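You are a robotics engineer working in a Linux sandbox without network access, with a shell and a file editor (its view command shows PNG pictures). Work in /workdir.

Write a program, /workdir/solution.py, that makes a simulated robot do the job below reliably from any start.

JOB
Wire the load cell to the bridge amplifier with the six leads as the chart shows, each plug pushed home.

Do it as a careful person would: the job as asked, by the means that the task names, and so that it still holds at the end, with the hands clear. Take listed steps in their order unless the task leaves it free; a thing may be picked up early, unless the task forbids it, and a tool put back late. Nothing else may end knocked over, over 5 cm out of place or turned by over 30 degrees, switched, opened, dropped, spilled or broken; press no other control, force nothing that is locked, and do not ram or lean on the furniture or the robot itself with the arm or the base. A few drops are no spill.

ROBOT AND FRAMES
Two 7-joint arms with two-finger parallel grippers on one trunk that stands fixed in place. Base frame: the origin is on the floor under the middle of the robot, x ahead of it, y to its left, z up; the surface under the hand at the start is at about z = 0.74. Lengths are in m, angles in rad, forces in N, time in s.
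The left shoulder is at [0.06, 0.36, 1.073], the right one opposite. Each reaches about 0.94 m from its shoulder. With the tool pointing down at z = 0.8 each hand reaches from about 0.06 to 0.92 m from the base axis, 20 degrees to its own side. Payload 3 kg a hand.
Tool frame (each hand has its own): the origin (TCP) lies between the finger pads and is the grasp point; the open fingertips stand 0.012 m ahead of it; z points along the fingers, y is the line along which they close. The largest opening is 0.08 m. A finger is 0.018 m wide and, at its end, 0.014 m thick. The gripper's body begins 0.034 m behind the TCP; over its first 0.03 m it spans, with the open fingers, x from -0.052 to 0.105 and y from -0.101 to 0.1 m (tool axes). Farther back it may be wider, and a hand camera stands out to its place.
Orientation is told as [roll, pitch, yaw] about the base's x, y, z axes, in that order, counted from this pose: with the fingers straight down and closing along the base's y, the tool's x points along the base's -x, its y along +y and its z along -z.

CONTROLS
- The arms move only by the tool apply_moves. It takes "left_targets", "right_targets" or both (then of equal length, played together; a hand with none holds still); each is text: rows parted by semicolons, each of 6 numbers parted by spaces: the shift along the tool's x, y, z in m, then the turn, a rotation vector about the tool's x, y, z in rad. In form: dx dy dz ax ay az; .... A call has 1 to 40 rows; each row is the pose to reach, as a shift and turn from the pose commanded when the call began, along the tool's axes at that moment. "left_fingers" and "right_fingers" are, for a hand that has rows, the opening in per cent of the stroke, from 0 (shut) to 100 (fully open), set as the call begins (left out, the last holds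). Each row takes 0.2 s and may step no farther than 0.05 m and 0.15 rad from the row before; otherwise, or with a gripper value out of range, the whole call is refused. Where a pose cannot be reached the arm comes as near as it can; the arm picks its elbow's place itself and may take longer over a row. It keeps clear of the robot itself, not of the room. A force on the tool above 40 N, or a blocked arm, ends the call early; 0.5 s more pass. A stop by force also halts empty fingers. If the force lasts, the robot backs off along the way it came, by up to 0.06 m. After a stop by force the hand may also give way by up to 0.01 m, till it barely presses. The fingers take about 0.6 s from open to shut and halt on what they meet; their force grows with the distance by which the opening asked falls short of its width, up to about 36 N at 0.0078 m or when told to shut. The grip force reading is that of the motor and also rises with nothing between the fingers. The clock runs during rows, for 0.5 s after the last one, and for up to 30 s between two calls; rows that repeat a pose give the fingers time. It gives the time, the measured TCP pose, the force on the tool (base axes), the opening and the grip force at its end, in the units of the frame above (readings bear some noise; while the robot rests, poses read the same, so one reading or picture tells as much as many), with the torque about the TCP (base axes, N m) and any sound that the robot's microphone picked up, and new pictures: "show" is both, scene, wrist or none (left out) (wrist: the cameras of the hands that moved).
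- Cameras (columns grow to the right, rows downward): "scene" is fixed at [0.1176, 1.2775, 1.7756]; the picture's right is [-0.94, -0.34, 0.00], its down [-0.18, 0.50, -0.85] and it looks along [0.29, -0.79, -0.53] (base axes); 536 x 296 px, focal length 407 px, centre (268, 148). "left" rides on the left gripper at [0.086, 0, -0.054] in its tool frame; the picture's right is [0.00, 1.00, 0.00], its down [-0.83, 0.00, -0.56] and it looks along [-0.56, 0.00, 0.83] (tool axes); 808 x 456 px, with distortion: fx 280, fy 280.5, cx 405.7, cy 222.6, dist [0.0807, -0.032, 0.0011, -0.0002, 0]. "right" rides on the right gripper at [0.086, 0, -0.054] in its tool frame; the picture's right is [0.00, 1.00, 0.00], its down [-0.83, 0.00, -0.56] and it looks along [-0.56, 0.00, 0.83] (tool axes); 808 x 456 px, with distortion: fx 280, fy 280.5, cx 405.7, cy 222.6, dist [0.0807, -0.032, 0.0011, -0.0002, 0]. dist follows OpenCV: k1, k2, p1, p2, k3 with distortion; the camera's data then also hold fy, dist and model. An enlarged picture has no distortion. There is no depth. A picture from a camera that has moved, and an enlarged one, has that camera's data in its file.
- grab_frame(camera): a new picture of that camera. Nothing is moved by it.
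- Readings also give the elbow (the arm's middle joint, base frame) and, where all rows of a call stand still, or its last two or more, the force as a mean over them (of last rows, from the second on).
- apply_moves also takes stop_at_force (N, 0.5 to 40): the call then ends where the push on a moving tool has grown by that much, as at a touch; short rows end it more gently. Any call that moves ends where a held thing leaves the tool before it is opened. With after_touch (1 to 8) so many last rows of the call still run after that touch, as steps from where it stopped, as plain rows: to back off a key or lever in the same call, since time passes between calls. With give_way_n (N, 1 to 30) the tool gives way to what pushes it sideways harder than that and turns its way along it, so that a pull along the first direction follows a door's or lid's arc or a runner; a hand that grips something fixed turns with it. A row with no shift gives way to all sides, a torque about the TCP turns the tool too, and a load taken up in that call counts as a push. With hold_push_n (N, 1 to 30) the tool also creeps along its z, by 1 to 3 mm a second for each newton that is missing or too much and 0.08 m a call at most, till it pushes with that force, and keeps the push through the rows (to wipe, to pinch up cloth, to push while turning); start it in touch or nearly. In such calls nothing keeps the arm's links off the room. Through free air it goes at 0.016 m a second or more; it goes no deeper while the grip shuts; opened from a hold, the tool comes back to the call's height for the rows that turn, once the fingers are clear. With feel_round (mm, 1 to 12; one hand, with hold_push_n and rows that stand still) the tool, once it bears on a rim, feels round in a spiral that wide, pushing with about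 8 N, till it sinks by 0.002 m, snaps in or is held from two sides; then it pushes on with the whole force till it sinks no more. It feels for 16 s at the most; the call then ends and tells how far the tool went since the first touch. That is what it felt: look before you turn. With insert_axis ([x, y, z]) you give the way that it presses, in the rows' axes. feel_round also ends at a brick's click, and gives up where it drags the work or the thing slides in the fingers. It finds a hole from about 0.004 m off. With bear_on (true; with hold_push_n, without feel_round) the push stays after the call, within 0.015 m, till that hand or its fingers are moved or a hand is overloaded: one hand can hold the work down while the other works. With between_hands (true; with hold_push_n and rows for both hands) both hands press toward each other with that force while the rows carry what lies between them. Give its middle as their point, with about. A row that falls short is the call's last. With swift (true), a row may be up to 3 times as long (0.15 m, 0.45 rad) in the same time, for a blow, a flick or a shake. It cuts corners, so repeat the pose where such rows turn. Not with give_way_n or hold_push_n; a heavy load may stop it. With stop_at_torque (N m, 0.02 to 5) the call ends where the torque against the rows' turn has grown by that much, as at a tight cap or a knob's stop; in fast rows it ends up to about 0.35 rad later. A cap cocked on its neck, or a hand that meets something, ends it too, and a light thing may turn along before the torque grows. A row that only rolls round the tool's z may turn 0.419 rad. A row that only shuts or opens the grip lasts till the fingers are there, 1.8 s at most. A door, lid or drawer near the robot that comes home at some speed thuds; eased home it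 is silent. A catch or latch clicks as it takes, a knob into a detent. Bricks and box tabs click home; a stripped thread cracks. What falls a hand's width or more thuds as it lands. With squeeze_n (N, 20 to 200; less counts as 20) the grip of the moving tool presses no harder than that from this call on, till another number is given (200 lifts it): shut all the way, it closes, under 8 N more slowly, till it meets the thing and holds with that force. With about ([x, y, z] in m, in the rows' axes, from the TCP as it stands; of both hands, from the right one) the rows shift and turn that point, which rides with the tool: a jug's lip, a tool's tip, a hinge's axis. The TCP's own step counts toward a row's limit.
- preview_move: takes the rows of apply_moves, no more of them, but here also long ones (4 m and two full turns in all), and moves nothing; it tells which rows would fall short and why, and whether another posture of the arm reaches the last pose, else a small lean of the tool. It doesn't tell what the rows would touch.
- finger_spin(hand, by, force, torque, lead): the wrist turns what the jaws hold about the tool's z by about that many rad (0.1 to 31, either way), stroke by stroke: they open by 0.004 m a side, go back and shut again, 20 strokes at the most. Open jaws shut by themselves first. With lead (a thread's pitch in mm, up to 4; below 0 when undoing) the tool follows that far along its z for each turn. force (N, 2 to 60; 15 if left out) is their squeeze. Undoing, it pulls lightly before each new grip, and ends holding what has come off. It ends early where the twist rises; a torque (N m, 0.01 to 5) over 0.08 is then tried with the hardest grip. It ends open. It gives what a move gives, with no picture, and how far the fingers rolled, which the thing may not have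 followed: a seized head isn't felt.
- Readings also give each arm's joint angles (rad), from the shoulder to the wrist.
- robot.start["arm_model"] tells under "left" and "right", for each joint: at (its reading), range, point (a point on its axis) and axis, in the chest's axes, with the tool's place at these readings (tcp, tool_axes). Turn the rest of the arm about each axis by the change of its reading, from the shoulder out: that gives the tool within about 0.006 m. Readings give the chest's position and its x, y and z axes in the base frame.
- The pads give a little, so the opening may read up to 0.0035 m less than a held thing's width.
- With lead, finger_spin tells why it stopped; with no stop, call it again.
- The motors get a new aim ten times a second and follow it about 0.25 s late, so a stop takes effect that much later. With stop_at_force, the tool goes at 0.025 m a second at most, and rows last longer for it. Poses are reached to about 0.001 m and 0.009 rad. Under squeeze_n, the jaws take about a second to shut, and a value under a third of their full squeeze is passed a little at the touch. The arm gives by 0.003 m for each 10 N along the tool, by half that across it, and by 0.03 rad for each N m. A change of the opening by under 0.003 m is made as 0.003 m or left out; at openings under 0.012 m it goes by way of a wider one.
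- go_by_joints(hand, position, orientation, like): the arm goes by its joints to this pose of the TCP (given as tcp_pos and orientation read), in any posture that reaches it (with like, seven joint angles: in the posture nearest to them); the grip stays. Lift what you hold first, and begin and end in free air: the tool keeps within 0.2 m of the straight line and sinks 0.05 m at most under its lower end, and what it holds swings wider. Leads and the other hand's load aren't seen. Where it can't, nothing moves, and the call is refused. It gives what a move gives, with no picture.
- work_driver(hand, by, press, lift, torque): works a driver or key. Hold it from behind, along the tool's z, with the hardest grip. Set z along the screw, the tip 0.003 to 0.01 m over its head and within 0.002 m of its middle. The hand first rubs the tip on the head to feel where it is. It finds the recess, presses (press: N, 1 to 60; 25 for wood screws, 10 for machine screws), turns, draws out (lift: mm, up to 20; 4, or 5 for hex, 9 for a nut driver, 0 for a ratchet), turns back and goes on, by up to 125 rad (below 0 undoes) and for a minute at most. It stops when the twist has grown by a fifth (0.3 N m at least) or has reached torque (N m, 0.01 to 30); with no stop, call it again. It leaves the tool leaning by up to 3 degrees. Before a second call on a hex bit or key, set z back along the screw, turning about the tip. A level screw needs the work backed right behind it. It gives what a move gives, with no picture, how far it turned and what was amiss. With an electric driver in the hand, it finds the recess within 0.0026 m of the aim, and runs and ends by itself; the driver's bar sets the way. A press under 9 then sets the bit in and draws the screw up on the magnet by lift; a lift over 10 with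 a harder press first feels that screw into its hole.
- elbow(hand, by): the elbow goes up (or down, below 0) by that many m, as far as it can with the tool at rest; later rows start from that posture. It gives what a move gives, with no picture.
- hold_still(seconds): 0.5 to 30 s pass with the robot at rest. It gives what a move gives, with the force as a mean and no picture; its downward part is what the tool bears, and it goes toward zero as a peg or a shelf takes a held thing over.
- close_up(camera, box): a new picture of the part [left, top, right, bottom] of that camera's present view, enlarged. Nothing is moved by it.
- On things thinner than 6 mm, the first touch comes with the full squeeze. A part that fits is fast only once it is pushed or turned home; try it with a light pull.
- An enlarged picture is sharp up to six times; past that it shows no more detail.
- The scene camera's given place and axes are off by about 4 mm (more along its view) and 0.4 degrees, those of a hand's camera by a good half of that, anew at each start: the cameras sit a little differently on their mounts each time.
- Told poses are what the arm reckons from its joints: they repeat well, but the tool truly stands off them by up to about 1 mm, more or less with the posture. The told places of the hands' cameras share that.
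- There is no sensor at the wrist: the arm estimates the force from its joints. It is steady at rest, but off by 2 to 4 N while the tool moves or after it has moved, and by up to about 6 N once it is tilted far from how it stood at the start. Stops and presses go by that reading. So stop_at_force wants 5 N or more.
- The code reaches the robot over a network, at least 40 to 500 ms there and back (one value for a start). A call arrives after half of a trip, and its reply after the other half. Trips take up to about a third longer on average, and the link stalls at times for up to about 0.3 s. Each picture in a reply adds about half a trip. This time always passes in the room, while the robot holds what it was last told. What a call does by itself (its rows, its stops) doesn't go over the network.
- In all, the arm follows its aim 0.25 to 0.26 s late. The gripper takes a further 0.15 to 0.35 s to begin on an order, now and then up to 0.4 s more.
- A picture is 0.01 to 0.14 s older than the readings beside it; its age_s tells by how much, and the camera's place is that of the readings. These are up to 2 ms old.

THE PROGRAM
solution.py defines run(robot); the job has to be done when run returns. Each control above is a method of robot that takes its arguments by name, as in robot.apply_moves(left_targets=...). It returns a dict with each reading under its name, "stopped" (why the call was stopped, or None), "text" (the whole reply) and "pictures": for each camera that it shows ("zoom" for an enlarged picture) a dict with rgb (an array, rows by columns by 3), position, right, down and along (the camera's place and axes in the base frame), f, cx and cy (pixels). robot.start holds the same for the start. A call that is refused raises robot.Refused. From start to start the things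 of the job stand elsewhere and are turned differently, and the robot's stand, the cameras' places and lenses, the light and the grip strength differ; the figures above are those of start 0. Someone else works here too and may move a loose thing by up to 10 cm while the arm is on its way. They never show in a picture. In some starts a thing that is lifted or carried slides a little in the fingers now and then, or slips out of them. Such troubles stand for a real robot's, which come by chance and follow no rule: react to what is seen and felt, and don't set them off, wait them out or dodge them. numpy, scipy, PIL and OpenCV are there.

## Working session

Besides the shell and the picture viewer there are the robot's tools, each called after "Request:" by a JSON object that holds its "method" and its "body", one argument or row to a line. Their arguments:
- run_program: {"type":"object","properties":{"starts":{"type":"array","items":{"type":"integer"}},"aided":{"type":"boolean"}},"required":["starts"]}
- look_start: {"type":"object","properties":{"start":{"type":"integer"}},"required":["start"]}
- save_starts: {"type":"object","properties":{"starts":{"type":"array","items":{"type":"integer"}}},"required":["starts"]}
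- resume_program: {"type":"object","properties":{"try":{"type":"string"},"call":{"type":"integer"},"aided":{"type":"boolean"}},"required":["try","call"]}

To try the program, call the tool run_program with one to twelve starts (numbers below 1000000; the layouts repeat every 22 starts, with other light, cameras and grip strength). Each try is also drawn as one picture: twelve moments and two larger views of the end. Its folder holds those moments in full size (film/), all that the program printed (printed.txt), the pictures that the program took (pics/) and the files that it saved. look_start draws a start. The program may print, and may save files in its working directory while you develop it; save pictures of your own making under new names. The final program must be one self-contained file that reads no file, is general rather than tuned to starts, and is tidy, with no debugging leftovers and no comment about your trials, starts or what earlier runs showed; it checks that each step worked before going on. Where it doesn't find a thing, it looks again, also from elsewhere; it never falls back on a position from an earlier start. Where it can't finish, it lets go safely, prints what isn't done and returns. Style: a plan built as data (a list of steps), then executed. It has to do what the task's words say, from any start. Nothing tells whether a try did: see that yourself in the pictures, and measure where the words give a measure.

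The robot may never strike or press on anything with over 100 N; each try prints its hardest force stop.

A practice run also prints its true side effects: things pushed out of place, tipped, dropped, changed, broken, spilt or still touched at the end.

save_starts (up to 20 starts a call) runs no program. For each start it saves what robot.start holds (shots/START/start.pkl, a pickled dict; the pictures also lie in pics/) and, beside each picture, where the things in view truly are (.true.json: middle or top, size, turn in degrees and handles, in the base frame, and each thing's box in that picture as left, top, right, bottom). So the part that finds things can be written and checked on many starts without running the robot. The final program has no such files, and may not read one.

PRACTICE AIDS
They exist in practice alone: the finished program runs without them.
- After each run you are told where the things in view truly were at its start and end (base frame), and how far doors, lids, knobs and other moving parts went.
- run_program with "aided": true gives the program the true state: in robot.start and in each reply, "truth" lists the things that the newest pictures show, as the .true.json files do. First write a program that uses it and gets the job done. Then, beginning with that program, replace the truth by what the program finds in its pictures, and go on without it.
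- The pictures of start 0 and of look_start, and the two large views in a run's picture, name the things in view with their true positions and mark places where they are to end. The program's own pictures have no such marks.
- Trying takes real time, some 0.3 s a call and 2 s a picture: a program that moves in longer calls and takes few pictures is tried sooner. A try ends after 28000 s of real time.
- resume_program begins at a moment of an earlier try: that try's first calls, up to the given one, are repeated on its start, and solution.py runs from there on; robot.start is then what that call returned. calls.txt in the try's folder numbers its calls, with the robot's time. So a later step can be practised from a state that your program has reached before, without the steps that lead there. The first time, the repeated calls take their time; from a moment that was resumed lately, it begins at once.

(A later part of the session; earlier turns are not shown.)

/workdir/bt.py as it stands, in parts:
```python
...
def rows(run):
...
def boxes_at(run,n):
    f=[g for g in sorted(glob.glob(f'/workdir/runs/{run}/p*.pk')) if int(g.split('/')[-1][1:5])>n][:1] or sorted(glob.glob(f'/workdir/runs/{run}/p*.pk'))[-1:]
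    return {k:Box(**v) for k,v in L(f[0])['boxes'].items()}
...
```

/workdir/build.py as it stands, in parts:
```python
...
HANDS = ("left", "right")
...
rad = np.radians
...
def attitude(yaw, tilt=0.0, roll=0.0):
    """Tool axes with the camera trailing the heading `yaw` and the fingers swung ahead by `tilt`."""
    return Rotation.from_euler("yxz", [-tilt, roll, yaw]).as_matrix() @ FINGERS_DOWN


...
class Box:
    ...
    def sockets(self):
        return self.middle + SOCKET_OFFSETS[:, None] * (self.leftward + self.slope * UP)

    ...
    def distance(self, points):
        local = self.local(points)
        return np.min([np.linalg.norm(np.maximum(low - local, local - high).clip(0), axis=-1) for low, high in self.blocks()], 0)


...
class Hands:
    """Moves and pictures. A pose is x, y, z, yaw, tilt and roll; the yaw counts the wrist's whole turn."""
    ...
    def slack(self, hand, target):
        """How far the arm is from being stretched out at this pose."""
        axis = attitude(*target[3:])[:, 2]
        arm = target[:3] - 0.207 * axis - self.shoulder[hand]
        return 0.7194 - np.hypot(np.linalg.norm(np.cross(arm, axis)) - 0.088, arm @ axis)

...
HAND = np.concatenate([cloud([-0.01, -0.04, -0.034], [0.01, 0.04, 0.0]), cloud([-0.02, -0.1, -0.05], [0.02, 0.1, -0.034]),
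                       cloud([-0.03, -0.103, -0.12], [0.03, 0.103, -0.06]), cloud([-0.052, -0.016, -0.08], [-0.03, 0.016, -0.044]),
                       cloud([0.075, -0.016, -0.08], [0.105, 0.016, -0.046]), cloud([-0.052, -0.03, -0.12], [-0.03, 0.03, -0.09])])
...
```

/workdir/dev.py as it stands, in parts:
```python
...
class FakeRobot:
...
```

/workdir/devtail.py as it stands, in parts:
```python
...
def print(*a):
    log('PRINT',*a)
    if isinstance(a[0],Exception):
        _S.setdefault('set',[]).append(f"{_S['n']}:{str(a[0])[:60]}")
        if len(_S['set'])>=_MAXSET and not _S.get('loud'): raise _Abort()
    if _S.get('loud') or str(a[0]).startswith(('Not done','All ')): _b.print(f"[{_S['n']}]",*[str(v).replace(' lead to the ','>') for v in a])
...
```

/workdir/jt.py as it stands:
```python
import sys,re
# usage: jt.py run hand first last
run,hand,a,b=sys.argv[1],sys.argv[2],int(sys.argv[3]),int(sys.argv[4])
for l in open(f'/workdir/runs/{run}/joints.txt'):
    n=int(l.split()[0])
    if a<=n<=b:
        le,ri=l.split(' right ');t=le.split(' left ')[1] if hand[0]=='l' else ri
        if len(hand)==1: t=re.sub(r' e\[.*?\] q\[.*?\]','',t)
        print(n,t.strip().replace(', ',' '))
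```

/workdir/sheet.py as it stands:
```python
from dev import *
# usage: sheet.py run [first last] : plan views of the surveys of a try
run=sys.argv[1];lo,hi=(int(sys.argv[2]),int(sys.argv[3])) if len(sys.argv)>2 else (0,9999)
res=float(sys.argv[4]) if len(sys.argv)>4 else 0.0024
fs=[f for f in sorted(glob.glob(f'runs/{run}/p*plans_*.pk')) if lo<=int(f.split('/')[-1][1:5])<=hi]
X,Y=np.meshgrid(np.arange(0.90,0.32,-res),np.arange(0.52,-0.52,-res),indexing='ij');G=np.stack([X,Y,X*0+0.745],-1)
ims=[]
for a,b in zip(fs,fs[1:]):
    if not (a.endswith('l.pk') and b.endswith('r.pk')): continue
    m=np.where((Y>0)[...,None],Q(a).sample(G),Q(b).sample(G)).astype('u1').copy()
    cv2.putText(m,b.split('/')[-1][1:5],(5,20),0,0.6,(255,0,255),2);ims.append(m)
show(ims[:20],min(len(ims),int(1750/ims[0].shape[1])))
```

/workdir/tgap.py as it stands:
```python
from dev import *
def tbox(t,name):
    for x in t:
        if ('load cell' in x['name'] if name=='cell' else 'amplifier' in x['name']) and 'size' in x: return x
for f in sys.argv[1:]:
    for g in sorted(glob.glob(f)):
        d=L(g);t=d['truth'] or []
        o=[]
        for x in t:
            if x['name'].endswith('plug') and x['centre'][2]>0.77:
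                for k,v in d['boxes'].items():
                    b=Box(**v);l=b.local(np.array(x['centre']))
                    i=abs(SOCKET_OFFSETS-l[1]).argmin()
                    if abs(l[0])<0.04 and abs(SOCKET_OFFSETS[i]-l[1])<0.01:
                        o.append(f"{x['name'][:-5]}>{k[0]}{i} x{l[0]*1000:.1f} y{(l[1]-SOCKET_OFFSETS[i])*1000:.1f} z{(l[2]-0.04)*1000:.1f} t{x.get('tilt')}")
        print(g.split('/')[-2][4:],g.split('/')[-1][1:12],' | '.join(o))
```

```bash
cd /workdir && grep -n "push\|lie \|direct" runs/047_start13/log.txt | cut -c1-230 | sed -n 1,40p; python bt.py 047_start13 r 256 284; python tgap.py 'runs/047_start13/p02[4-9]*.pk' 'runs/047_start13/p03[0-3]*.pk' | cut -c1-250
```

```text
4:[45 86s] direct cell <right 0.678,0.004 52d/30 cost 0.70 tail 0.00 > 
7:[57 128s] lie [ 0.7  0.  -0.1  0.9] 0.7614
8:[71 154s]   push 11.1:1 9.6:4 7.3:1 5.7:4 4.4:6 3.4:8 2.7:7 1.7:6 0.5:10 -0.6:5 SNAP [ 4.8 -0.3  0.6] 0.0005
10:[76 162s] direct amplifier <right 0.648,0.011 -37d/30 cost 0.00 tail 0.00 > 
11:[86 182s] lie [-3.4 -0.  -0.8  1.4] 0.7606
12:[100 208s]   push 11.3:2 9.8:6 7.6:3 6.2:2 4.6:6 3.9:9 2.8:7 2.0:9 1.1:6 0.1:8 SNAP [8.1 0.5 1.5] -0.0005
14:[105 214s] direct cell <right 0.656,-0.265 61d/30 cost 0.70 tail 0.00 > 
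16:[117 257s] lie [ 1.2  0.  -0.6  0.7] 0.7417
17:[137 298s]   push 10.7:2 9.7:5 7.6:1 5.3:4 4.2:5 3.0:8 2.2:8 1.7:9 1.3:10 1.0:7 0.2:9 -0.5:7 -2.6:3 -3.3:10 -3.8:4 -4.8:10 SNAP [10.4  1.  -1.2] -0.0003
21:[146 316s] direct amplifier <right 0.523,-0.186 -85d/30 cost 1.59 tail 0.00 > 
22:[156 338s] lie [ 0.   0.  -0.2  0.5] 0.6738
23:[173 371s]   push 11.0:2 9.8:4 8.8:4 6.7:4 5.0:5 3.7:8 3.0:8 2.3:8 1.3:7 0.4:6 -1.3:9 -2.4:5 -3.6:7 SNAP [ 6.9 -0.4  2.1] -0.001
25:[178 378s] direct cell <right 0.616,-0.368 116d/30 cost 0.00 tail 0.00 > 
27:[190 424s] lie [ 0.5 -0.  -0.6  1.2] 0.7593
28:[205 452s]   push 11.9:0 9.9:3 8.3:3 6.1:-1 4.5:4 3.4:7 2.4:7 1.5:8 0.2:4 -1.4:9 -2.5:5 SNAP [ 4.9 -1.6  3. ] -0.0002
31:[213 469s] direct amplifier <right 0.575,-0.207 -84d/30 cost 0.77 tail 0.00 > 
32:[223 491s] lie [ 1.5 -0.  -0.8  0.4] 0.7283
33:[241 526s]   push 11.2:1 9.4:2 8.2:2 5.9:3 4.2:1 2.6:5 1.7:6 0.3:10 -0.7:6 -1.3:9 -2.6:7 -3.9:9 -4.7:4 -5.7:8 NO [ 8.3 -0.9 -0.2] -0.0001
34:[257 560s] lie [ 3.  -0.  -1.7  1.4] 0.7581
35:[274 592s]   push 11.5:0 9.5:4 8.3:4 6.1:4 4.3:4 3.0:6 1.6:6 0.5:8 -0.4:5 -1.9:10 -3.3:5 -4.1:8 -5.2:6 NO [5.8 0.8 4.1] -0.0002
42:[311 676s]   push 4.9:-0 4.5:7 3.5:8 2.3:8 1.3:9 0.7:7 0.2:9 -0.1:7 -1.1:10 -1.6:7 -2.2:7 -2.7:9 -3.8:8 -4.6:8 -5.4:8 NO [ 8.1 -0.8 -2. ] -0.0001
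45:[337 732s]   push 3.8:-0 3.4:6 2.4:7 1.7:9 1.1:8 0.6:8 -0.1:7 -0.7:8 -1.7:9 -2.2:9 -2.7:8 -3.5:8 -3.9:8 -4.4:7 SNAP [ 7.4  0.5 -0.1] -0.0006
47:[342 738s] direct amplifier <right 0.496,-0.069 63d/30 cost 0.12 tail 0.00 > 
49:[354 781s] lie [ 1.2 -0.  -0.8  0.9] 0.7337
50:[367 805s]   push 10.5:1 9.4:3 6.5:4 4.7:4 3.6:6 2.2:8 1.5:5 -0.3:9 -1.0:8 SNAP [7.5 0.3 1.2] -0.0002
53:[375 822s] direct cell <right 0.493,-0.047 103d/30 cost 0.00 tail 0.00 > 
54:[385 844s] lie [ 0.4 -0.  -0.7  0.9] 0.7751
55:[404 882s]   push 10.8:2 9.8:5 7.5:2 5.6:3 4.5:4 3.1:6 2.1:10 1.1:8 0.5:5 -0.3:10 -1.0:9 -1.7:6 -2.6:11 -3.5:5 -4.4:11 SNAP [10.5  0.7  0.9] -0.0005
58:[415 900s] direct cell <left 0.378,0.185 -194d/30 cost 0.13 tail 0.00 > 
60:[427 949s] lie [-0.4 -0.  -0.4  0.2] 0.7748
61:[438 969s]   push 11.6:1 9.8:1 7.2:-1 5.5:-1 4.0:1 2.4:3 0.5:4 SNAP [ 3.6  2.2 -0.8] -0.0002
63:[443 975s] direct amplifier <left 0.472,0.151 -90d/30 cost 0.00 tail 0.00 > 
64:[453 997s] lie [-0.9  0.   1.  -0.5] 0.7883
65:[468 1024s]   push 11.2:3 10.1:6 9.2:6 6.5:2 5.5:4 4.5:9 3.8:9 3.4:6 2.3:8 1.0:8 -0.0:6 SNAP [ 6.5 -0.7 -0.8] -0.0007
68:[476 1043s] direct cell <left 0.616,0.288 87d/30 cost 1.30 tail 0.00 > 
70:[488 1095s] lie [ 3.1 -0.  -0.1  0.5] 0.779
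71:[506 1130s]   push 11.1:2 9.5:4 7.5:5 5.1:2 4.2:5 3.0:7 1.9:6 0.8:10 0.2:7 -0.9:9 -1.6:7 -2.7:9 -3.5:6 -4.4:11 SNAP [10.6 -1.7 -1.3] -0.0004
73:[511 1136s] direct amplifier <right 0.496,-0.032 234d/30 cost 0.93 tail 0.00 > 
74:[521 1166s] lie [-3.9  0.  -0.6  1. ] 0.7277
75:[538 1200s]   push 11.3:0 9.7:2 8.4:3 5.8:5 4.8:3 3.9:8 3.3:10 3.0:7 2.0:8 1.5:9 0.7:7 0.1:11 -0.4:6 SNAP [ 5.9 -0.7  1.1] -0.0003
256 [-38.3  -0.6  39.7] [-0.1  0.1 -0.2] F [-1.  -0.4  0.6] 0.0105
259 [-22.6   0.5   3.5] [-0.  -1.3 -0.2] F [-1.  -0.5  1.8] 0.0105
260 [-19.3   0.6   3.1] [-0.1 -1.8  0. ] F [-1.4  0.3  1.7] 0.0105
261 [-19.3   0.8   3.3] [-0.1 -1.8  0. ] F [-1.3 -0.1  1.3] 0.0105
262 [-14.1   1.    3. ] [ 0.1 -1.3  0. ] F [-1.4 -0.2  0.3] 0.0105
263 [-12.1   0.7   3.1] [ 0.3 -1.5  0. ] F [-5.  -0.4 -0.7] 0.0105
264 [-10.8   1.1   3.5] [ 0.  -1.7  0.1] F [-4.8 -0.8 -1.2] 0.0105
265 [-8.6  1.   3.2] [ 0.  -1.5  0.4] F [-5.5 -0.  -1.6] 0.0105
266 [-6.9  0.7  2.8] [ 0.1 -1.7 -0.1] F [-5.5 -2.1 -0.1] 0.0105
267 [-5.6  0.8  3.3] [ 0.2 -1.8  0. ] F [-7.1 -0.5 -1.7] 0.0105
268 [-4.2  0.7  2.8] [ 0.3 -1.7  0.1] F [-7.6  0.6 -0.7] 0.0105
269 [-3.1  0.6  3. ] [ 0.4 -1.6  0. ] F [-9.4  0.7 -1.2] 0.0105
270 [-2.2  0.6  3.4] [ 0.4 -1.7  0.4] F [-6.7 -1.2 -0.9] 0.0105
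271 [-0.6  0.8  3.3] [ 0.3 -1.7  0.1] F [-11.6  -0.3   0. ] 0.0105
272 [0.7 0.5 3.4] [ 0.3 -1.7  0.4] F [-6.5  0.6 -1.7] 0.0105
273 [1.6 0.8 3.3] [ 0.1 -1.7  0. ] F [-9.6  0.7 -1.5] 0.0105
274 [2.7 0.9 3.4] [ 0.2 -1.7  0.3] F [-7.1 -0.8 -2.8] 0.0105
275 [2.3 0.9 3.7] [ 0.3 -1.1  0.1] F [ 2.4  1.2 -5.4] 0.0105
276 [1.2 0.7 4. ] [ 0.3 -1.   0. ] F [ 8.   1.3 -4.5] 0.0105
277 [-0.   0.9  4.1] [ 0.2 -1.1  0.1] F [ 4.   2.  -2.7] 0.0105
278 [-1.2  0.7  4.3] [ 0.3 -0.9  0.2] F [ 4.8  0.4 -3.7] 0.0105
279 [-2.5  0.5  5.1] [ 0.2 -0.9  0.2] F [ 6.   1.5 -3. ] 0.0105
280 [-3.6  0.2  5. ] [ 0.6 -1.2  0.5] F [ 3.2  2.9 -1.2] 0.0105
281 [-5.6  0.6  5.1] [ 0.4 -1.3  0.3] F [ 3.4 -1.1 -0.5] 0.0105
282 [-8.2  1.   5.3] [ 0.3 -1.1  0. ] F [ 1.9 -1.3 -1.1] 0.0105
283 [-11.7   3.3   4.9] [ 0.5 -1.4 -8.5] F [-0.6  0.2  0.6] 0.0
284 [-11.5   2.8   4.7] [ 0.5 -1.2 -8.5] F [-0.1 -0.1  1.3] 0.0
start13 0257_lie_lz blue>c1 x-10.8 y-0.5 z0.0 t90 | green>c2 x-11.3 y-0.5 z0.0 t90 | green>a4 x-12.2 y0.2 z0.0 t90 | white>c3 x-11.9 y-0.5 z0.0 t90 | white>a5 x-11.5 y0.2 z0.0 t90
start13 0258_look_a blue>c1 x-10.8 y-0.5 z0.0 t90 | green>c2 x-11.3 y-0.5 z0.0 t90 | green>a4 x-12.2 y0.2 z0.0 t90 | white>c3 x-11.9 y-0.5 z0.0 t90 | white>a5 x-11.5 y0.2 z0.0 t90
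start13 0289_find_i blue>c1 x-10.8 y-0.5 z0.0 t90 | blue>a2 x-19.7 y-1.0 z-4.0 t101 | green>c2 x-11.3 y-0.5 z0.0 t90 | green>a4 x-12.3 y-0.3 z0.0 t90 | white>c3 x-11.9 y-0.5 z0.0 t90 | white>a5 x-11.6 y-0.3 z0.0 t90
start13 0290_find_i blue>c1 x-10.8 y-0.5 z0.0 t90 | blue>a2 x-19.7 y-1.0 z-4.0 t101 | green>c2 x-11.3 y-0.5 z0.0 t90 | green>a4 x-12.3 y-0.3 z0.0 t90 | white>c3 x-11.9 y-0.5 z0.0 t90 | white>a5 x-11.6 y-0.3 z0.0 t90
start13 0292_look_a blue>c1 x-11.8 y0.1 z0.0 t90 | blue>a2 x-19.5 y-1.1 z-4.0 t101 | green>c2 x-12.4 y0.1 z0.0 t90 | green>a4 x-12.3 y-0.4 z0.0 t90 | white>c3 x-13.0 y0.0 z0.0 t90 | white>a5 x-11.6 y-0.4 z0.0 t90
start13 0316_find_i blue>c1 x-11.8 y0.1 z0.0 t90 | blue>a2 x-17.8 y-0.2 z-2.0 t94 | green>c2 x-12.4 y0.1 z0.0 t90 | green>a4 x-12.4 y-0.4 z0.0 t90 | white>c3 x-13.0 y0.0 z0.0 t90 | white>a5 x-11.7 y-0.5 z0.0 t90
start13 0317_find_i blue>c1 x-11.8 y0.1 z0.0 t90 | blue>a2 x-17.8 y-0.2 z-2.0 t94 | green>c2 x-12.4 y0.1 z0.0 t90 | green>a4 x-12.4 y-0.4 z0.0 t90 | white>c3 x-13.0 y0.0 z0.0 t90 | white>a5 x-11.7 y-0.5 z0.0 t90
start13 0319_look_a blue>c1 x-11.9 y0.4 z0.0 t90 | blue>a2 x-17.5 y0.4 z-2.0 t94 | green>c2 x-12.5 y0.4 z0.0 t90 | green>a4 x-12.4 y0.1 z0.0 t90 | white>c3 x-13.0 y0.4 z0.0 t90 | white>a5 x-11.9 y0.1 z0.0 t90
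```

```bash
cd /workdir
cat > tw.py <<'E'
from bt import *
H=Hands(FakeRobot(0))
for run in sorted(glob.glob('runs/'+sys.argv[1])):
    run=run[5:];R=rows(run);ns=sorted(R)
    for h in HANDS:
        for a,b in zip(ns,ns[1:]):
            qa,qb=R[a][h]['q'],R[b][h]['q']
            if abs(qb[2])>0.7>=abs(qa[2]):
                e=next((n for n in ns if n>b and abs(R[n][h]['q'][2])<0.7),999)
                f=lambda p:f"{p[0]:.2f},{p[1]:.2f},{p[2]:.2f} {np.degrees(p[3]):4.0f}/{np.degrees(p[4]):3.0f} s{H.slack(h,p):.2f}"
                print(run[9:],h[0],b,'-',e,f(R[a][h]['pose']),'->',f(R[b][h]['pose']),qb.round(1),'max',max(abs(R[n][h]['q'][2]) for n in ns if b<=n<e))
E
python tw.py '047_start*' | head -90; cat kin.py
```

```text
0 l 139 - 164 0.59,0.22,1.07    0/-20 s0.14 -> 0.52,0.47,1.10   -0/ -0 s0.27 [ 0.7 -0.4 -0.8  2.3 -0.3  1.2 -0. ] max 1.902
0 l 448 - 474 0.59,0.22,1.07   -0/-20 s0.14 -> 0.49,0.05,0.88  -80/ 30 s0.33 [-0.4  0.4  1.   2.5  0.4  0.1 -1.3] max 1.086
0 l 522 - 558 0.48,-0.18,0.80  -75/ 30 s0.19 -> 0.59,0.22,1.07    0/-20 s0.14 [ 1.1  0.4 -1.   1.7  0.3  1.6  0. ] max 2.327
0 r 46 - 79 0.59,-0.22,1.07   -0/-20 s0.14 -> 0.55,-0.03,0.88   99/ 30 s0.25 [-0.4  0.6  1.   2.2  0.   0.4 -1.4] max 2.555
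0 r 88 - 94 0.51,-0.07,0.76  105/ 30 s0.27 -> 0.69,0.09,0.88    1/ 30 s0.11 [ 1.3  1.  -0.8  1.6  0.5  0.4  0.5] max 0.752
0 r 107 - 110 0.71,0.09,0.83    1/ 29 s0.08 -> 0.59,-0.22,1.07   -0/-20 s0.14 [ 1.   0.3 -0.9  1.7  0.3  1.6  0. ] max 0.908
0 r 144 - 166 0.52,-0.21,0.76   59/ 30 s0.36 -> 0.69,0.05,0.88    1/ 30 s0.13 [ 1.3  1.  -0.8  1.7  0.7  0.4  0.3] max 2.285
0 r 175 - 201 0.55,-0.34,0.76   77/ 30 s0.31 -> 0.56,-0.15,1.26   -0/ 30 s0.23 [-0.6 -0.6  0.9  2.1  0.4  0.9  0.1] max 2.862
0 r 210 - 235 0.49,-0.21,0.76  117/ 30 s0.31 -> 0.69,0.13,0.88    1/ 30 s0.09 [ 1.3  1.1 -0.8  1.4  0.6  0.5  0.5] max 2.349
0 r 259 - 264 0.62,-0.17,0.92   -0/ 25 s0.29 -> 0.59,-0.22,1.07    0/-20 s0.14 [-0.6  0.4  1.   1.7 -0.2  1.5  0.4] max 0.99
0 r 282 - 286 0.62,-0.17,0.92    0/ 25 s0.29 -> 0.59,-0.22,1.07   -0/-20 s0.14 [-0.6  0.4  1.   1.7 -0.2  1.5  0.4] max 0.99
0 r 287 - 292 0.52,-0.47,1.10   -0/  0 s0.27 -> 0.51,-0.28,1.03    0/-25 s0.22 [-0.9  0.   1.   2.1  0.   1.5  0.2] max 1.042
0 r 295 - 297 0.58,-0.16,0.76   55/ 10 s0.27 -> 0.57,-0.15,0.94   69/ 10 s0.27 [-0.9  0.5  1.2  2.2 -0.5  0.7 -0.5] max 2.119
0 r 315 - 316 0.54,-0.15,0.75   80/ 10 s0.29 -> 0.50,-0.16,0.88   75/ 10 s0.35 [-0.3  0.2  0.7  2.5  0.1  0.4 -1. ] max 0.735
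0 r 323 - 325 0.59,-0.22,1.07    0/-20 s0.14 -> 0.51,-0.17,0.88   66/ 10 s0.34 [-0.5  0.2  0.8  2.5 -0.1  0.4 -0.7] max 0.824
0 r 328 - 329 0.51,-0.18,0.76   66/ 10 s0.33 -> 0.51,-0.14,0.91   75/ 10 s0.33 [-0.6  0.2  1.   2.5 -0.   0.5 -0.9] max 0.986
0 r 333 - 337 0.49,-0.21,0.80   75/ 10 s0.36 -> 0.59,-0.22,1.07    0/-20 s0.14 [-0.6  0.4  1.   1.8 -0.2  1.5  0.4] max 0.99
0 r 338 - 343 0.52,-0.47,1.10   -0/  0 s0.27 -> 0.50,-0.28,1.03    0/-25 s0.23 [-0.9  0.   1.   2.1  0.   1.5  0.1] max 1.033
0 r 347 - 349 0.71,-0.34,1.01    0/-10 s0.09 -> 0.54,-0.07,0.88   94/ 30 s0.29 [-0.3  0.4  0.8  2.3  0.5  0.4 -1.7] max 0.834
0 r 352 - 384 0.54,-0.08,0.76   97/ 30 s0.26 -> 0.55,-0.11,1.26   -0/ 30 s0.22 [-0.9 -0.8  1.   2.   0.7  1.1  0. ] max 2.318
0 r 456 - 475 0.52,-0.47,1.10    0/  0 s0.27 -> 0.62,-0.35,0.91   68/ 38 s0.29 [ 0.8  0.4 -0.9  2.2  1.3  1.  -2.2] max 0.916
0 r 525 - 530 0.59,-0.22,1.07   -0/-20 s0.14 -> 0.48,-0.20,0.88  -78/ 30 s0.33 [ 2.   1.  -1.4  2.4  0.7  0.9  1.4] max 1.384
0 r 559 - 560 0.72,-0.22,0.83    3/ 36 s0.22 -> 0.52,-0.47,1.10   -0/  0 s0.27 [ 0.7 -0.4 -0.8  2.3 -0.3  1.2  0. ] max 0.827
11 l 102 - 129 0.59,0.22,1.07   -0/-20 s0.14 -> 0.52,0.47,1.10    0/ -0 s0.27 [ 0.7 -0.4 -0.8  2.3 -0.3  1.2 -0. ] max 0.836
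11 l 197 - 199 0.59,0.22,1.07    0/-20 s0.14 -> 0.59,-0.02,0.88   56/ 30 s0.14 [ 1.4  0.8 -0.8  1.8  0.   0.9  1.7] max 0.778
11 l 299 - 306 0.59,0.22,1.07   -0/-20 s0.14 -> 0.45,0.51,0.88  107/ 30 s0.38 [ 1.4  0.9 -1.4  2.6  0.7  0.7  1.3] max 2.231
11 l 328 - 339 0.76,0.15,0.83   -2/ 29 s0.15 -> 0.59,0.22,1.07   -0/-20 s0.14 [ 0.9  0.3 -0.8  1.7  0.3  1.6  0.1] max 0.894
11 l 354 - 384 0.69,0.12,0.91  -69/ 38 s0.20 -> 0.59,0.22,1.07   -0/-20 s0.14 [ 1.3  0.6 -1.3  1.7  0.5  1.6 -0.1] max 2.117
11 l 412 - 416 0.68,0.01,0.91  -69/ 38 s0.18 -> 0.62,0.17,0.92    0/ 25 s0.29 [ 1.2  0.4 -0.8  2.3  0.4  0.2  0.1] max 1.079
11 r 77 - 82 0.59,-0.22,1.07    0/-20 s0.14 -> 0.65,0.01,0.88   97/ 30 s0.15 [-0.3  0.9  0.9  1.8 -0.3  0.6 -1.1] max 0.932
11 r 205 - 223 0.52,-0.47,1.10    0/  0 s0.27 -> 0.64,-0.11,0.91   62/ 38 s0.26 [-0.3  0.5  0.7  2.2  0.8  0.2 -1.6] max 0.735
11 r 227 - 256 0.59,-0.22,1.07    0/-20 s0.14 -> 0.56,-0.09,0.88   85/ 30 s0.29 [-0.6  0.5  1.   2.3  0.2  0.3 -1.4] max 2.728
13 l 106 - 141 0.59,0.22,1.07    0/-20 s0.14 -> 0.52,0.47,1.10   -0/ -0 s0.27 [ 0.6 -0.3 -0.8  2.3 -0.3  1.1 -0. ] max 1.939
13 l 179 - 208 0.59,0.22,1.07    0/-20 s0.14 -> 0.52,0.47,1.10   -0/ -0 s0.27 [ 0.5 -0.3 -0.7  2.3 -0.2  1.1 -0.1] max 1.916
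13 l 214 - 222 0.59,0.22,1.07   -0/-20 s0.14 -> 0.52,0.47,1.10   -0/ -0 s0.27 [ 0.5 -0.3 -0.7  2.3 -0.2  1.1 -0.1] max 0.703
13 l 284 - 285 0.61,0.02,0.91  -63/ 38 s0.25 -> 0.52,0.47,1.10   -0/  0 s0.27 [ 0.6 -0.3 -0.7  2.3 -0.2  1.1 -0. ] max 0.728
13 l 416 - 418 0.50,0.28,1.03    0/-25 s0.23 -> 0.36,0.19,0.88  165/ 30 s0.34 [ 1.3  0.1 -0.8  2.5  0.2  1.1 -3.1] max 0.836
13 l 449 - 472 0.47,0.15,0.76  -91/ 30 s0.35 -> 0.70,-0.13,0.88    2/ 30 s0.07 [ 1.3  1.1 -0.8  1.3  0.6  0.6  0.6] max 2.318
13 l 482 - 484 0.61,0.29,0.76   85/ 30 s0.22 -> 0.53,-0.07,1.26   -0/ 30 s0.13 [ 1.7  0.1 -0.9  1.7 -0.4  1.1  0.9] max 0.932
13 l 512 - 520 0.59,0.22,1.07   -0/-20 s0.14 -> 0.52,0.47,1.10   -0/ -0 s0.27 [ 0.6 -0.3 -0.8  2.3 -0.3  1.2 -0. ] max 0.756
13 l 541 - 545 0.61,-0.02,0.91  -63/ 38 s0.23 -> 0.62,0.17,0.92   -0/ 25 s0.29 [ 1.4  0.5 -1.   2.3  0.9  0.3 -0.2] max 2.211
13 r 74 - 77 0.72,0.07,0.83    3/ 29 s0.09 -> 0.59,-0.22,1.07   -0/-20 s0.14 [-0.5  0.3  0.8  1.7 -0.1  1.5  0.4] max 0.827
13 r 103 - 143 0.73,-0.28,0.83    2/ 29 s0.21 -> 0.59,-0.22,1.07   -0/-20 s0.14 [-0.5  0.3  0.8  1.7 -0.1  1.5  0.4] max 2.742
13 r 147 - 152 0.59,-0.22,1.07    0/-20 s0.14 -> 0.52,-0.20,0.88  -85/ 30 s0.28 [ 1.5  0.4 -1.   2.3 -0.1  0.8  2.1] max 0.997
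13 r 185 - 210 0.59,-0.21,1.26    0/ 30 s0.22 -> 0.56,-0.08,1.11    0/ 30 s0.27 [-0.6 -0.3  1.1  2.3 -0.   0.5  0.6] max 2.583
13 r 214 - 219 0.59,-0.22,1.07   -0/-20 s0.14 -> 0.58,-0.22,0.88  -84/ 30 s0.25 [ 1.1  0.5 -0.8  2.2 -0.3  0.8  2.1] max 0.833
13 r 286 - 287 0.73,-0.20,0.79    3/ 29 s0.19 -> 0.52,-0.47,1.10    0/  0 s0.27 [ 0.9 -0.5 -1.   2.2 -0.5  1.2  0.1] max 1.023
13 r 343 - 372 0.59,-0.22,1.07    0/-20 s0.14 -> 0.50,-0.06,0.88   63/ 30 s0.35 [-0.3  0.4  0.9  2.5  0.5 -0.1 -1.1] max 2.859
13 r 381 - 383 0.49,-0.05,0.76  101/ 30 s0.28 -> 0.70,-0.04,0.88    2/ 30 s0.17 [ 1.2  0.8 -0.7  1.8  0.7  0.2  0.1] max 0.703
13 r 407 - 412 0.73,-0.04,0.83    2/ 29 s0.14 -> 0.59,-0.22,1.07    0/-20 s0.14 [ 1.1  0.3 -1.   1.7  0.3  1.6  0. ] max 0.986
13 r 452 - 473 0.52,-0.47,1.10    1/ -0 s0.27 -> 0.63,-0.36,0.91   67/ 38 s0.28 [ 0.5  0.4 -0.7  2.2  1.2  0.9 -2.2] max 0.709
13 r 509 - 512 0.63,-0.24,0.91   67/ 38 s0.29 -> 0.59,-0.22,1.07    0/-20 s0.14 [ 1.1  0.4 -1.   1.7  0.3  1.6  0. ] max 0.962
13 r 517 - 523 0.49,-0.03,0.76 -123/ 30 s0.15 -> 0.70,-0.24,0.88    2/ 30 s0.24 [ 1.1  0.7 -0.8  2.   1.3  0.3 -0.8] max 0.813
13 r 541 - 547 0.73,-0.24,0.83    2/ 29 s0.20 -> 0.62,-0.17,0.92    0/ 25 s0.29 [ 1.4  0.5 -0.9  2.3  0.8  0.2 -0.2] max 2.239
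19 l 188 - 207 0.52,0.47,1.10    0/ -0 s0.27 -> 0.59,0.29,0.91  -66/ 38 s0.32 [ 0.8  0.3 -0.8  2.3  1.3  0.8 -2.2] max 0.826
19 l 240 - 253 0.56,-0.04,0.91  -58/ 38 s0.26 -> 0.59,0.22,1.07   -1/-20 s0.14 [ 1.   0.3 -0.9  1.7  0.3  1.6  0. ] max 0.974
19 l 379 - 410 0.56,-0.01,0.91  -58/ 38 s0.29 -> 0.59,0.22,1.07   -0/-19 s0.14 [ 0.9  0.3 -0.7  1.7  0.2  1.5  0.1] max 2.763
19 l 440 - 472 0.56,0.03,0.91  -57/ 38 s0.31 -> 0.59,0.22,1.07   -0/-20 s0.14 [ 0.9  0.3 -0.7  1.7  0.2  1.5  0.1] max 1.957
19 l 503 - 507 0.57,-0.08,0.91  -58/ 38 s0.24 -> 0.62,0.17,0.92   -0/ 25 s0.29 [ 1.3  0.4 -0.9  2.3  0.6  0.2 -0.1] max 2.302
19 r 114 - 147 0.71,-0.33,0.83    8/ 30 s0.23 -> 0.59,-0.22,1.07    0/-20 s0.14 [-0.5  0.3  0.9  1.8 -0.1  1.5  0.4] max 2.747
19 r 151 - 156 0.59,-0.22,1.07   -0/-20 s0.14 -> 0.53,-0.25,0.88  -68/ 30 s0.33 [ 1.8  1.  -1.3  2.4  0.7  0.7  1.2] max 1.337
19 r 184 - 209 0.56,-0.23,1.26   -0/ 30 s0.25 -> 0.53,-0.10,1.11   -0/ 30 s0.31 [-0.3 -0.4  0.8  2.4  0.1  0.5  0.5] max 2.634
19 r 213 - 218 0.59,-0.22,1.07   -0/-20 s0.14 -> 0.54,-0.24,0.88  -67/ 30 s0.32 [ 1.2  0.3 -0.8  2.4 -0.6  0.6  2. ] max 0.824
19 r 263 - 331 0.51,-0.19,0.76  114/ 30 s0.29 -> 0.51,-0.23,1.26   -0/ 30 s0.28 [-0.6 -0.8  0.7  2.3  0.6  1.  -0.1] max 2.461
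19 r 379 - 412 0.70,-0.22,0.83    7/ 28 s0.23 -> 0.59,-0.22,1.07   -0/-20 s0.14 [ 1.   0.3 -0.8  1.7  0.3  1.5  0.1] max 2.023
19 r 448 - 474 0.45,0.19,0.76  124/ 30 s0.14 -> 0.51,-0.11,1.26    0/ 30 s0.24 [-0.4 -0.6  0.8  2.2  0.3  0.9  0.3] max 2.644
19 r 503 - 509 0.71,-0.29,0.83    7/ 28 s0.23 -> 0.62,-0.17,0.92   -0/ 25 s0.29 [ 1.2  0.4 -0.8  2.3  0.5  0.2  0. ] max 1.08
2 l 120 - 147 0.61,0.02,0.91  -66/ 38 s0.25 -> 0.59,0.22,1.07   -0/-20 s0.14 [ 1.   0.3 -0.9  1.7  0.3  1.6  0. ] max 1.812
2 l 200 - 216 0.52,0.47,1.10    0/ -0 s0.27 -> 0.57,0.43,0.91  -62/ 38 s0.33 [ 0.8  0.3 -1.1  2.4  1.3  1.  -2.3] max 1.091
2 l 238 - 261 0.52,0.47,1.10   -0/ -0 s0.27 -> 0.57,0.28,0.91  -62/ 38 s0.35 [ 1.1  0.2 -1.   2.4  1.4  0.7 -2.2] max 1.012
2 l 272 - 296 0.45,-0.03,0.76  -96/ 30 s0.28 -> 0.69,-0.06,0.88   -0/ 30 s0.12 [ 1.3  1.  -0.9  1.6  0.7  0.4  0.3] max 2.288
2 r 49 - 52 0.69,0.17,0.83    3/ 30 s0.05 -> 0.59,-0.22,1.07   -0/-20 s0.14 [-0.5  0.3  0.8  1.8 -0.1  1.5  0.3] max 0.757
2 r 123 - 126 0.59,-0.22,1.07    0/-20 s0.14 -> 0.53,0.03,0.88   89/ 30 s0.25 [-0.4  0.7  1.   2.2 -0.4  0.3 -0.8] max 0.984
2 r 197 - 209 0.54,-0.18,0.76   83/ 30 s0.31 -> 0.66,0.20,0.88    3/ 30 s0.05 [ 1.3  1.1 -0.8  1.2  0.5  0.6  0.6] max 0.778
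2 r 217 - 218 0.69,0.20,0.83    3/ 30 s0.03 -> 0.52,-0.47,1.10    0/ -0 s0.27 [ 0.7 -0.4 -0.9  2.2 -0.3  1.2  0. ] max 0.855
2 r 233 - 237 0.48,0.05,0.76   85/ 30 s0.26 -> 0.54,-0.04,1.26    0/ 30 s0.19 [-0.3 -0.3  0.8  2.  -0.1  1.   0.6] max 1.196
2 r 262 - 263 0.69,0.05,0.83    3/ 29 s0.12 -> 0.52,-0.47,1.10    0/ -0 s0.27 [-2.   0.7  2.   2.2 -0.6  1.3  0.3] max 2.023
2 r 316 - 319 0.41,0.12,0.88   87/ 30 s0.29 -> 0.41,0.10,0.77   88/ 30 s0.28 [ 0.2  0.8  0.7  2.2  0.7 -0.1 -1.6] max 0.719
2 r 320 - 352 0.52,-0.13,1.26   -0/ 30 s0.24 -> 0.49,-0.01,1.11    0/ 30 s0.28 [-0.5 -0.4  1.1  2.3  0.1  0.6  0.7] max 2.649
2 r 413 - 414 0.72,-0.06,0.83   -3/ 36 s0.16 -> 0.52,-0.47,1.10    0/  0 s0.27 [ 0.5 -0.3 -0.7  2.3 -0.2  1.1 -0.1] max 0.703
20 l 195 - 208 0.66,-0.04,0.91  -74/ 38 s0.16 -> 0.59,0.22,1.07   -0/-20 s0.14 [ 0.9  0.3 -0.8  1.7  0.2  1.5  0.1] max 0.883
20 l 228 - 231 0.68,0.06,0.91  -74/ 38 s0.19 -> 0.59,0.22,1.07   -0/-20 s0.14 [ 1.3  0.5 -1.3  1.7  0.5  1.6 -0.1] max 1.253
20 l 236 - 258 0.50,-0.14,0.76  127/ 30 s0.02 -> 0.74,0.12,0.88    0/ 30 s0.17 [ 1.2  1.  -0.9  1.8  1.2  0.4 -0.3] max 0.946
20 l 262 - 264 0.78,0.12,0.79    0/ 28 s0.12 -> 0.76,0.12,0.83    0/ 29 s0.14 [ 1.   1.  -0.7  1.7  1.   0.3 -0.2] max 2.187
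20 l 328 - 335 0.59,0.22,1.07   -0/-20 s0.14 -> 0.39,0.49,0.88  122/ 30 s0.42 [-1.6 -0.4  1.4  2.8 -0.1  0.6  2.1] max 2.218
20 l 354 - 360 0.77,0.15,0.83    1/ 30 s0.15 -> 0.59,0.22,1.07   -0/-20 s0.14 [-0.8  0.4  1.2  1.7 -0.3  1.5  0.5] max 1.175
20 l 423 - 428 0.59,0.22,1.07    0/-20 s0.14 -> 0.51,-0.10,0.88 -105/ 30 s0.21 [-0.1  0.7  0.9  2.  -0.1  0.4 -1.2] max 0.901
20 l 476 - 480 0.68,0.03,0.91  -74/ 38 s0.18 -> 0.62,0.17,0.92   -0/ 25 s0.29 [ 1.2  0.4 -0.8  2.3  0.5  0.2  0. ] max 1.075
20 r 52 - 54 0.72,-0.34,1.01   -0/-10 s0.09 -> 0.70,0.02,0.88   77/ 30 s0.13 [-0.2  0.9  0.8  1.7 -0.3  0.5 -0.8] max 0.78
20 r 108 - 141 0.74,-0.25,0.83   -9/ 28 s0.19 -> 0.59,-0.22,1.07   -0/-20 s0.14 [-0.5  0.3  0.8  1.7 -0.1  1.5  0.4] max 2.653
import numpy as np, pickle
from scipy.spatial.transform import Rotation as Rot
from scipy.optimize import least_squares
AM=pickle.load(open('/workdir/shots/0/start.pkl','rb'))['arm_model']
def fk(h,q):
    m=AM[h];R=np.eye(3);t=np.array([0,0,1.073]);P=[]
    for a,p,d in zip(m['axis'],m['point'],np.asarray(q)-m['at']):
        p=np.array(p);P.append(t+R@p)
        Q=Rot.from_rotvec(np.array(a)*d).as_matrix();t=t+R@(p-Q@p);R=R@Q
    return t+R@m['tcp'],R@np.array(m['tool_axes']).T,P
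def ik(h,p,R,q0=None):
    m=AM[h];lo,hi=np.array(m['range']).T
    def f(q):
        a,B,_=fk(h,q);return np.r_[a-p,0.2*Rot.from_matrix(B@R.T).as_rotvec()]
    r=least_squares(f,m['at'] if q0 is None else q0,bounds=(lo,hi),max_nfev=60);return r.x,np.linalg.norm(r.fun)Exception ignored on flushing sys.stdout:
BrokenPipeError: [Errno 32] Broken pipe
```

```bash
cd /workdir && python jt.py 047_start2 right 409 410; python jt.py 047_start2 l 343 343; cat > /tmp/c1.py <<'E'
from bt import *
R=rows('047_start2')
for n in (343,374,409,445):
    B=boxes_at('047_start2',n-30 if n<350 else n-25)
    p=R[n]['right']['pose'];b=B['amplifier'];s=b.sockets()[0]
    for a in (0,-11,11):
        pl=s+Rotation.from_rotvec(rad(a)*b.inward).apply(p[:3]-s)
        pts=pl+HAND@attitude(p[3],p[4],p[5]+rad(a)).T
        print(n,a,{k:(round(x.distance(pts).min()*1000,1),HAND[x.distance(pts).argmin()]) for k,x in B.items()})
print(B)
E
python /tmp/c1.py
```

```text
409 [0.7382 -0.0584 0.7903] [0.0 -0.627 -0.044] e[0.287 -0.16 1.196] q[0.846 0.955 -0.48 1.73 -0.148 0.009 0.846] f[-9.5 3.5 3.8] w0.0105
410 [0.7385 -0.0576 0.7901] [-0.094 -0.628 0.012] e[0.278 -0.147 1.191] q[0.915 0.979 -0.546 1.712 -0.14 0.07 0.848] f[-1.8 0.4 -3.0] w0.0108
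343 [0.6152 0.2059 0.9115] [0.007 -0.668 -1.15] f[2.9 1.0 -0.2] w0.0796
343 0 {'cell': (np.float64(4.6), array([-0.01 ,  0.1  , -0.034])), 'amplifier': (np.float64(6.8), array([-0.052,  0.016, -0.044]))}
343 -11 {'cell': (np.float64(0.0), array([-0.02  ,  0.0529, -0.034 ])), 'amplifier': (np.float64(4.5), array([-0.052 ,  0.0053, -0.044 ]))}
343 11 {'cell': (np.float64(14.5), array([-0.01  ,  0.0647, -0.034 ])), 'amplifier': (np.float64(2.6), array([-0.052, -0.016, -0.044]))}
374 0 {'cell': (np.float64(4.9), array([-0.01 ,  0.1  , -0.034])), 'amplifier': (np.float64(9.5), array([-0.052,  0.016, -0.044]))}
374 -11 {'cell': (np.float64(0.0), array([-0.02  ,  0.0529, -0.034 ])), 'amplifier': (np.float64(6.8), array([-0.052 ,  0.0053, -0.044 ]))}
374 11 {'cell': (np.float64(14.3), array([-0.01  ,  0.0647, -0.034 ])), 'amplifier': (np.float64(5.9), array([-0.052, -0.016, -0.044]))}
409 0 {'cell': (np.float64(0.7), array([-0.01 ,  0.1  , -0.034])), 'amplifier': (np.float64(10.1), array([-0.052, -0.016, -0.044]))}
409 -11 {'cell': (np.float64(0.0), array([-0.02  ,  0.0882, -0.042 ])), 'amplifier': (np.float64(7.8), array([-0.052,  0.016, -0.044]))}
409 11 {'cell': (np.float64(15.6), array([ 0.   ,  0.1  , -0.034])), 'amplifier': (np.float64(6.1), array([-0.052, -0.016, -0.044]))}
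445 0 {'cell': (np.float64(5.3), array([-0.02 ,  0.1  , -0.034])), 'amplifier': (np.float64(10.2), array([-0.052,  0.016, -0.044]))}
445 -11 {'cell': (np.float64(0.0), array([-0.02  ,  0.0882, -0.034 ])), 'amplifier': (np.float64(8.4), array([-0.052 ,  0.0053, -0.044 ]))}
445 11 {'cell': (np.float64(18.7), array([ 0.   ,  0.1  , -0.034])), 'amplifier': (np.float64(6.9), array([-0.052, -0.016, -0.044]))}
{'cell': Box(name='cell', middle=array([0.7261, 0.1501, 0.7793]), yaw=np.float64(0.06529046900012488), slope=np.float64(-6.886094571435029e-06)), 'amplifier': Box(name='amplifier', middle=array([ 0.7533, -0.151 ,  0.7793]), yaw=np.float64(-0.04549647672371263), slope=np.float64(0.00023246621454088519))}
```

```bash
cd /workdir && grep -v "push\|untwist" runs/047_start0/log.txt | sed -n 1,200p | awk -F'[][ ]' '$2>=230 && $2<=420' | cut -c1-220; python sheet.py 047_start0 236 390 0.0018; python jt.py 047_start0 r 244 254
```

```text
[244 514s] black [<black 0.607,-0.016 74d s0.69>, <black 0.654,-0.019 81d s0.65>]
[244 514s] direct cell <right 0.605,-0.024 54d/30 cost 1.97 tail 0.00 > 
[249 524s] landing <black 0.500,-0.060 -75d s0.06>
[250 530s]    ! stopped in row 4 (right hand): the force on the tool changed by as much as was asked; the commanded pose now lies on the row's line, as far along as the tool got []
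[254 536s] trouble the black lead did not come up freely
[254 536s] PRINT the black lead did not come up freely
[258 544s] inspect 6 6 6 0
[267 557s] black [<black 0.610,-0.017 47d s0.55>, <black 0.655,-0.019 72d s0.54>]
[267 557s] direct cell <right 0.603,-0.024 47d/30 cost 1.50 tail 0.00 > 
[272 567s] landing <black 0.500,-0.072 -75d s0.06>
[273 572s]    ! stopped in row 4 (right hand): the force on the tool changed by as much as was asked; the commanded pose now lies on the row's line, as far along as the tool got []
[277 578s] trouble the black lead did not come up freely
[277 578s] PRINT the black lead did not come up freely
[281 586s] inspect 6 6 6 0
[289 596s] black [<black 0.654,-0.020 65d s0.59>, <black 0.609,-0.018 46d s0.54>]
[289 596s] relocate <right 0.577,-0.165 56d/10 cost 2.32 tail 0.16 >
[294 606s] landing <black 0.488,-0.036 75d s0.06>
[295 615s]    ! stopped in row 7 (right hand): the held thing left the tool; the commanded pose is now the measured one []
[295 615s] PRINT the black lead did not come up freely
[300 626s] inspect 6 6 6 0
[309 634s] black [<black 0.600,-0.011 63d s0.66>, <black 0.584,-0.108 28d s0.42>]
[309 634s] relocate <right 0.542,-0.154 80d/10 cost 1.89 tail 0.07 >
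[314 645s] landing <black 0.512,-0.108 75d s0.06>
[322 666s] black [<black 0.581,-0.048 70d s0.57>, <black 0.600,-0.100 36d s0.47>]
[322 666s] relocate <right 0.508,-0.180 66d/10 cost 2.13 tail 0.13 >
[327 677s] landing <black 0.512,-0.120 75d s0.06>
[346 713s] black [<black 0.538,-0.074 93d s0.76>, <black 0.598,-0.109 41d s0.45>]
[346 713s] direct cell <right 0.539,-0.083 93d/30 cost 0.00 tail 0.00 > 
[351 724s] landing <black 0.488,-0.072 -75d s0.06>
[358 756s] lie [ 1.   0.   0.8 -0. ] 0.7483
[387 813s] black [<black 0.537,-0.084 -69d s0.73>]
[387 813s] direct amplifier <left 0.534,-0.075 -69d/30 cost 1.50 tail 0.00 > 
[397 832s] lie [-2.  -0.  -0.5  0.2] 0.739
[414 858s] red [<red 0.701,0.271 61d s0.65>, <red 0.375,0.039 176d s0.62>]
[414 858s] direct cell <left 0.384,0.038 -184d/30 cost 0.00 tail 0.00 > 
[419 871s] landing <red 0.464,0.036 -75d s0.06>
245 [0.6156 -0.0119 0.8804] [-0.003 -0.529 0.941] f[-1.6 -3.1 -0.6] w0.025
247 [0.605 -0.0221 0.7679] [-0.002 -0.522 1.018] f[-1.0 -2.3 -0.7] w0.025
248 [0.6049 -0.0209 0.7566] [-0.002 -0.52 1.018] f[-0.7 -2.2 0.3] w0.025
249 [0.6054 -0.0211 0.7573] [-0.003 -0.522 1.018] f[0.0 -2.5 2.4] w0.0105
250 [0.6071 -0.0201 0.8726] [-0.002 -0.52 1.016] f[0.9 0.9 -4.3] w0.0105
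251 [0.6034 -0.0213 0.7702] [-0.002 -0.522 1.018] f[-0.1 -2.6 0.0] w0.0103
252 [0.6042 -0.0219 0.7577] [-0.002 -0.522 1.018] f[-1.2 -2.4 0.4] w0.0103
253 [0.6042 -0.0219 0.7577] [-0.002 -0.52 1.018] f[-1.2 -2.2 0.7] w0.0204
254 [0.6038 -0.0221 0.7977] [-0.002 -0.52 1.016] f[-0.2 -2.4 -0.5] w0.0204
```

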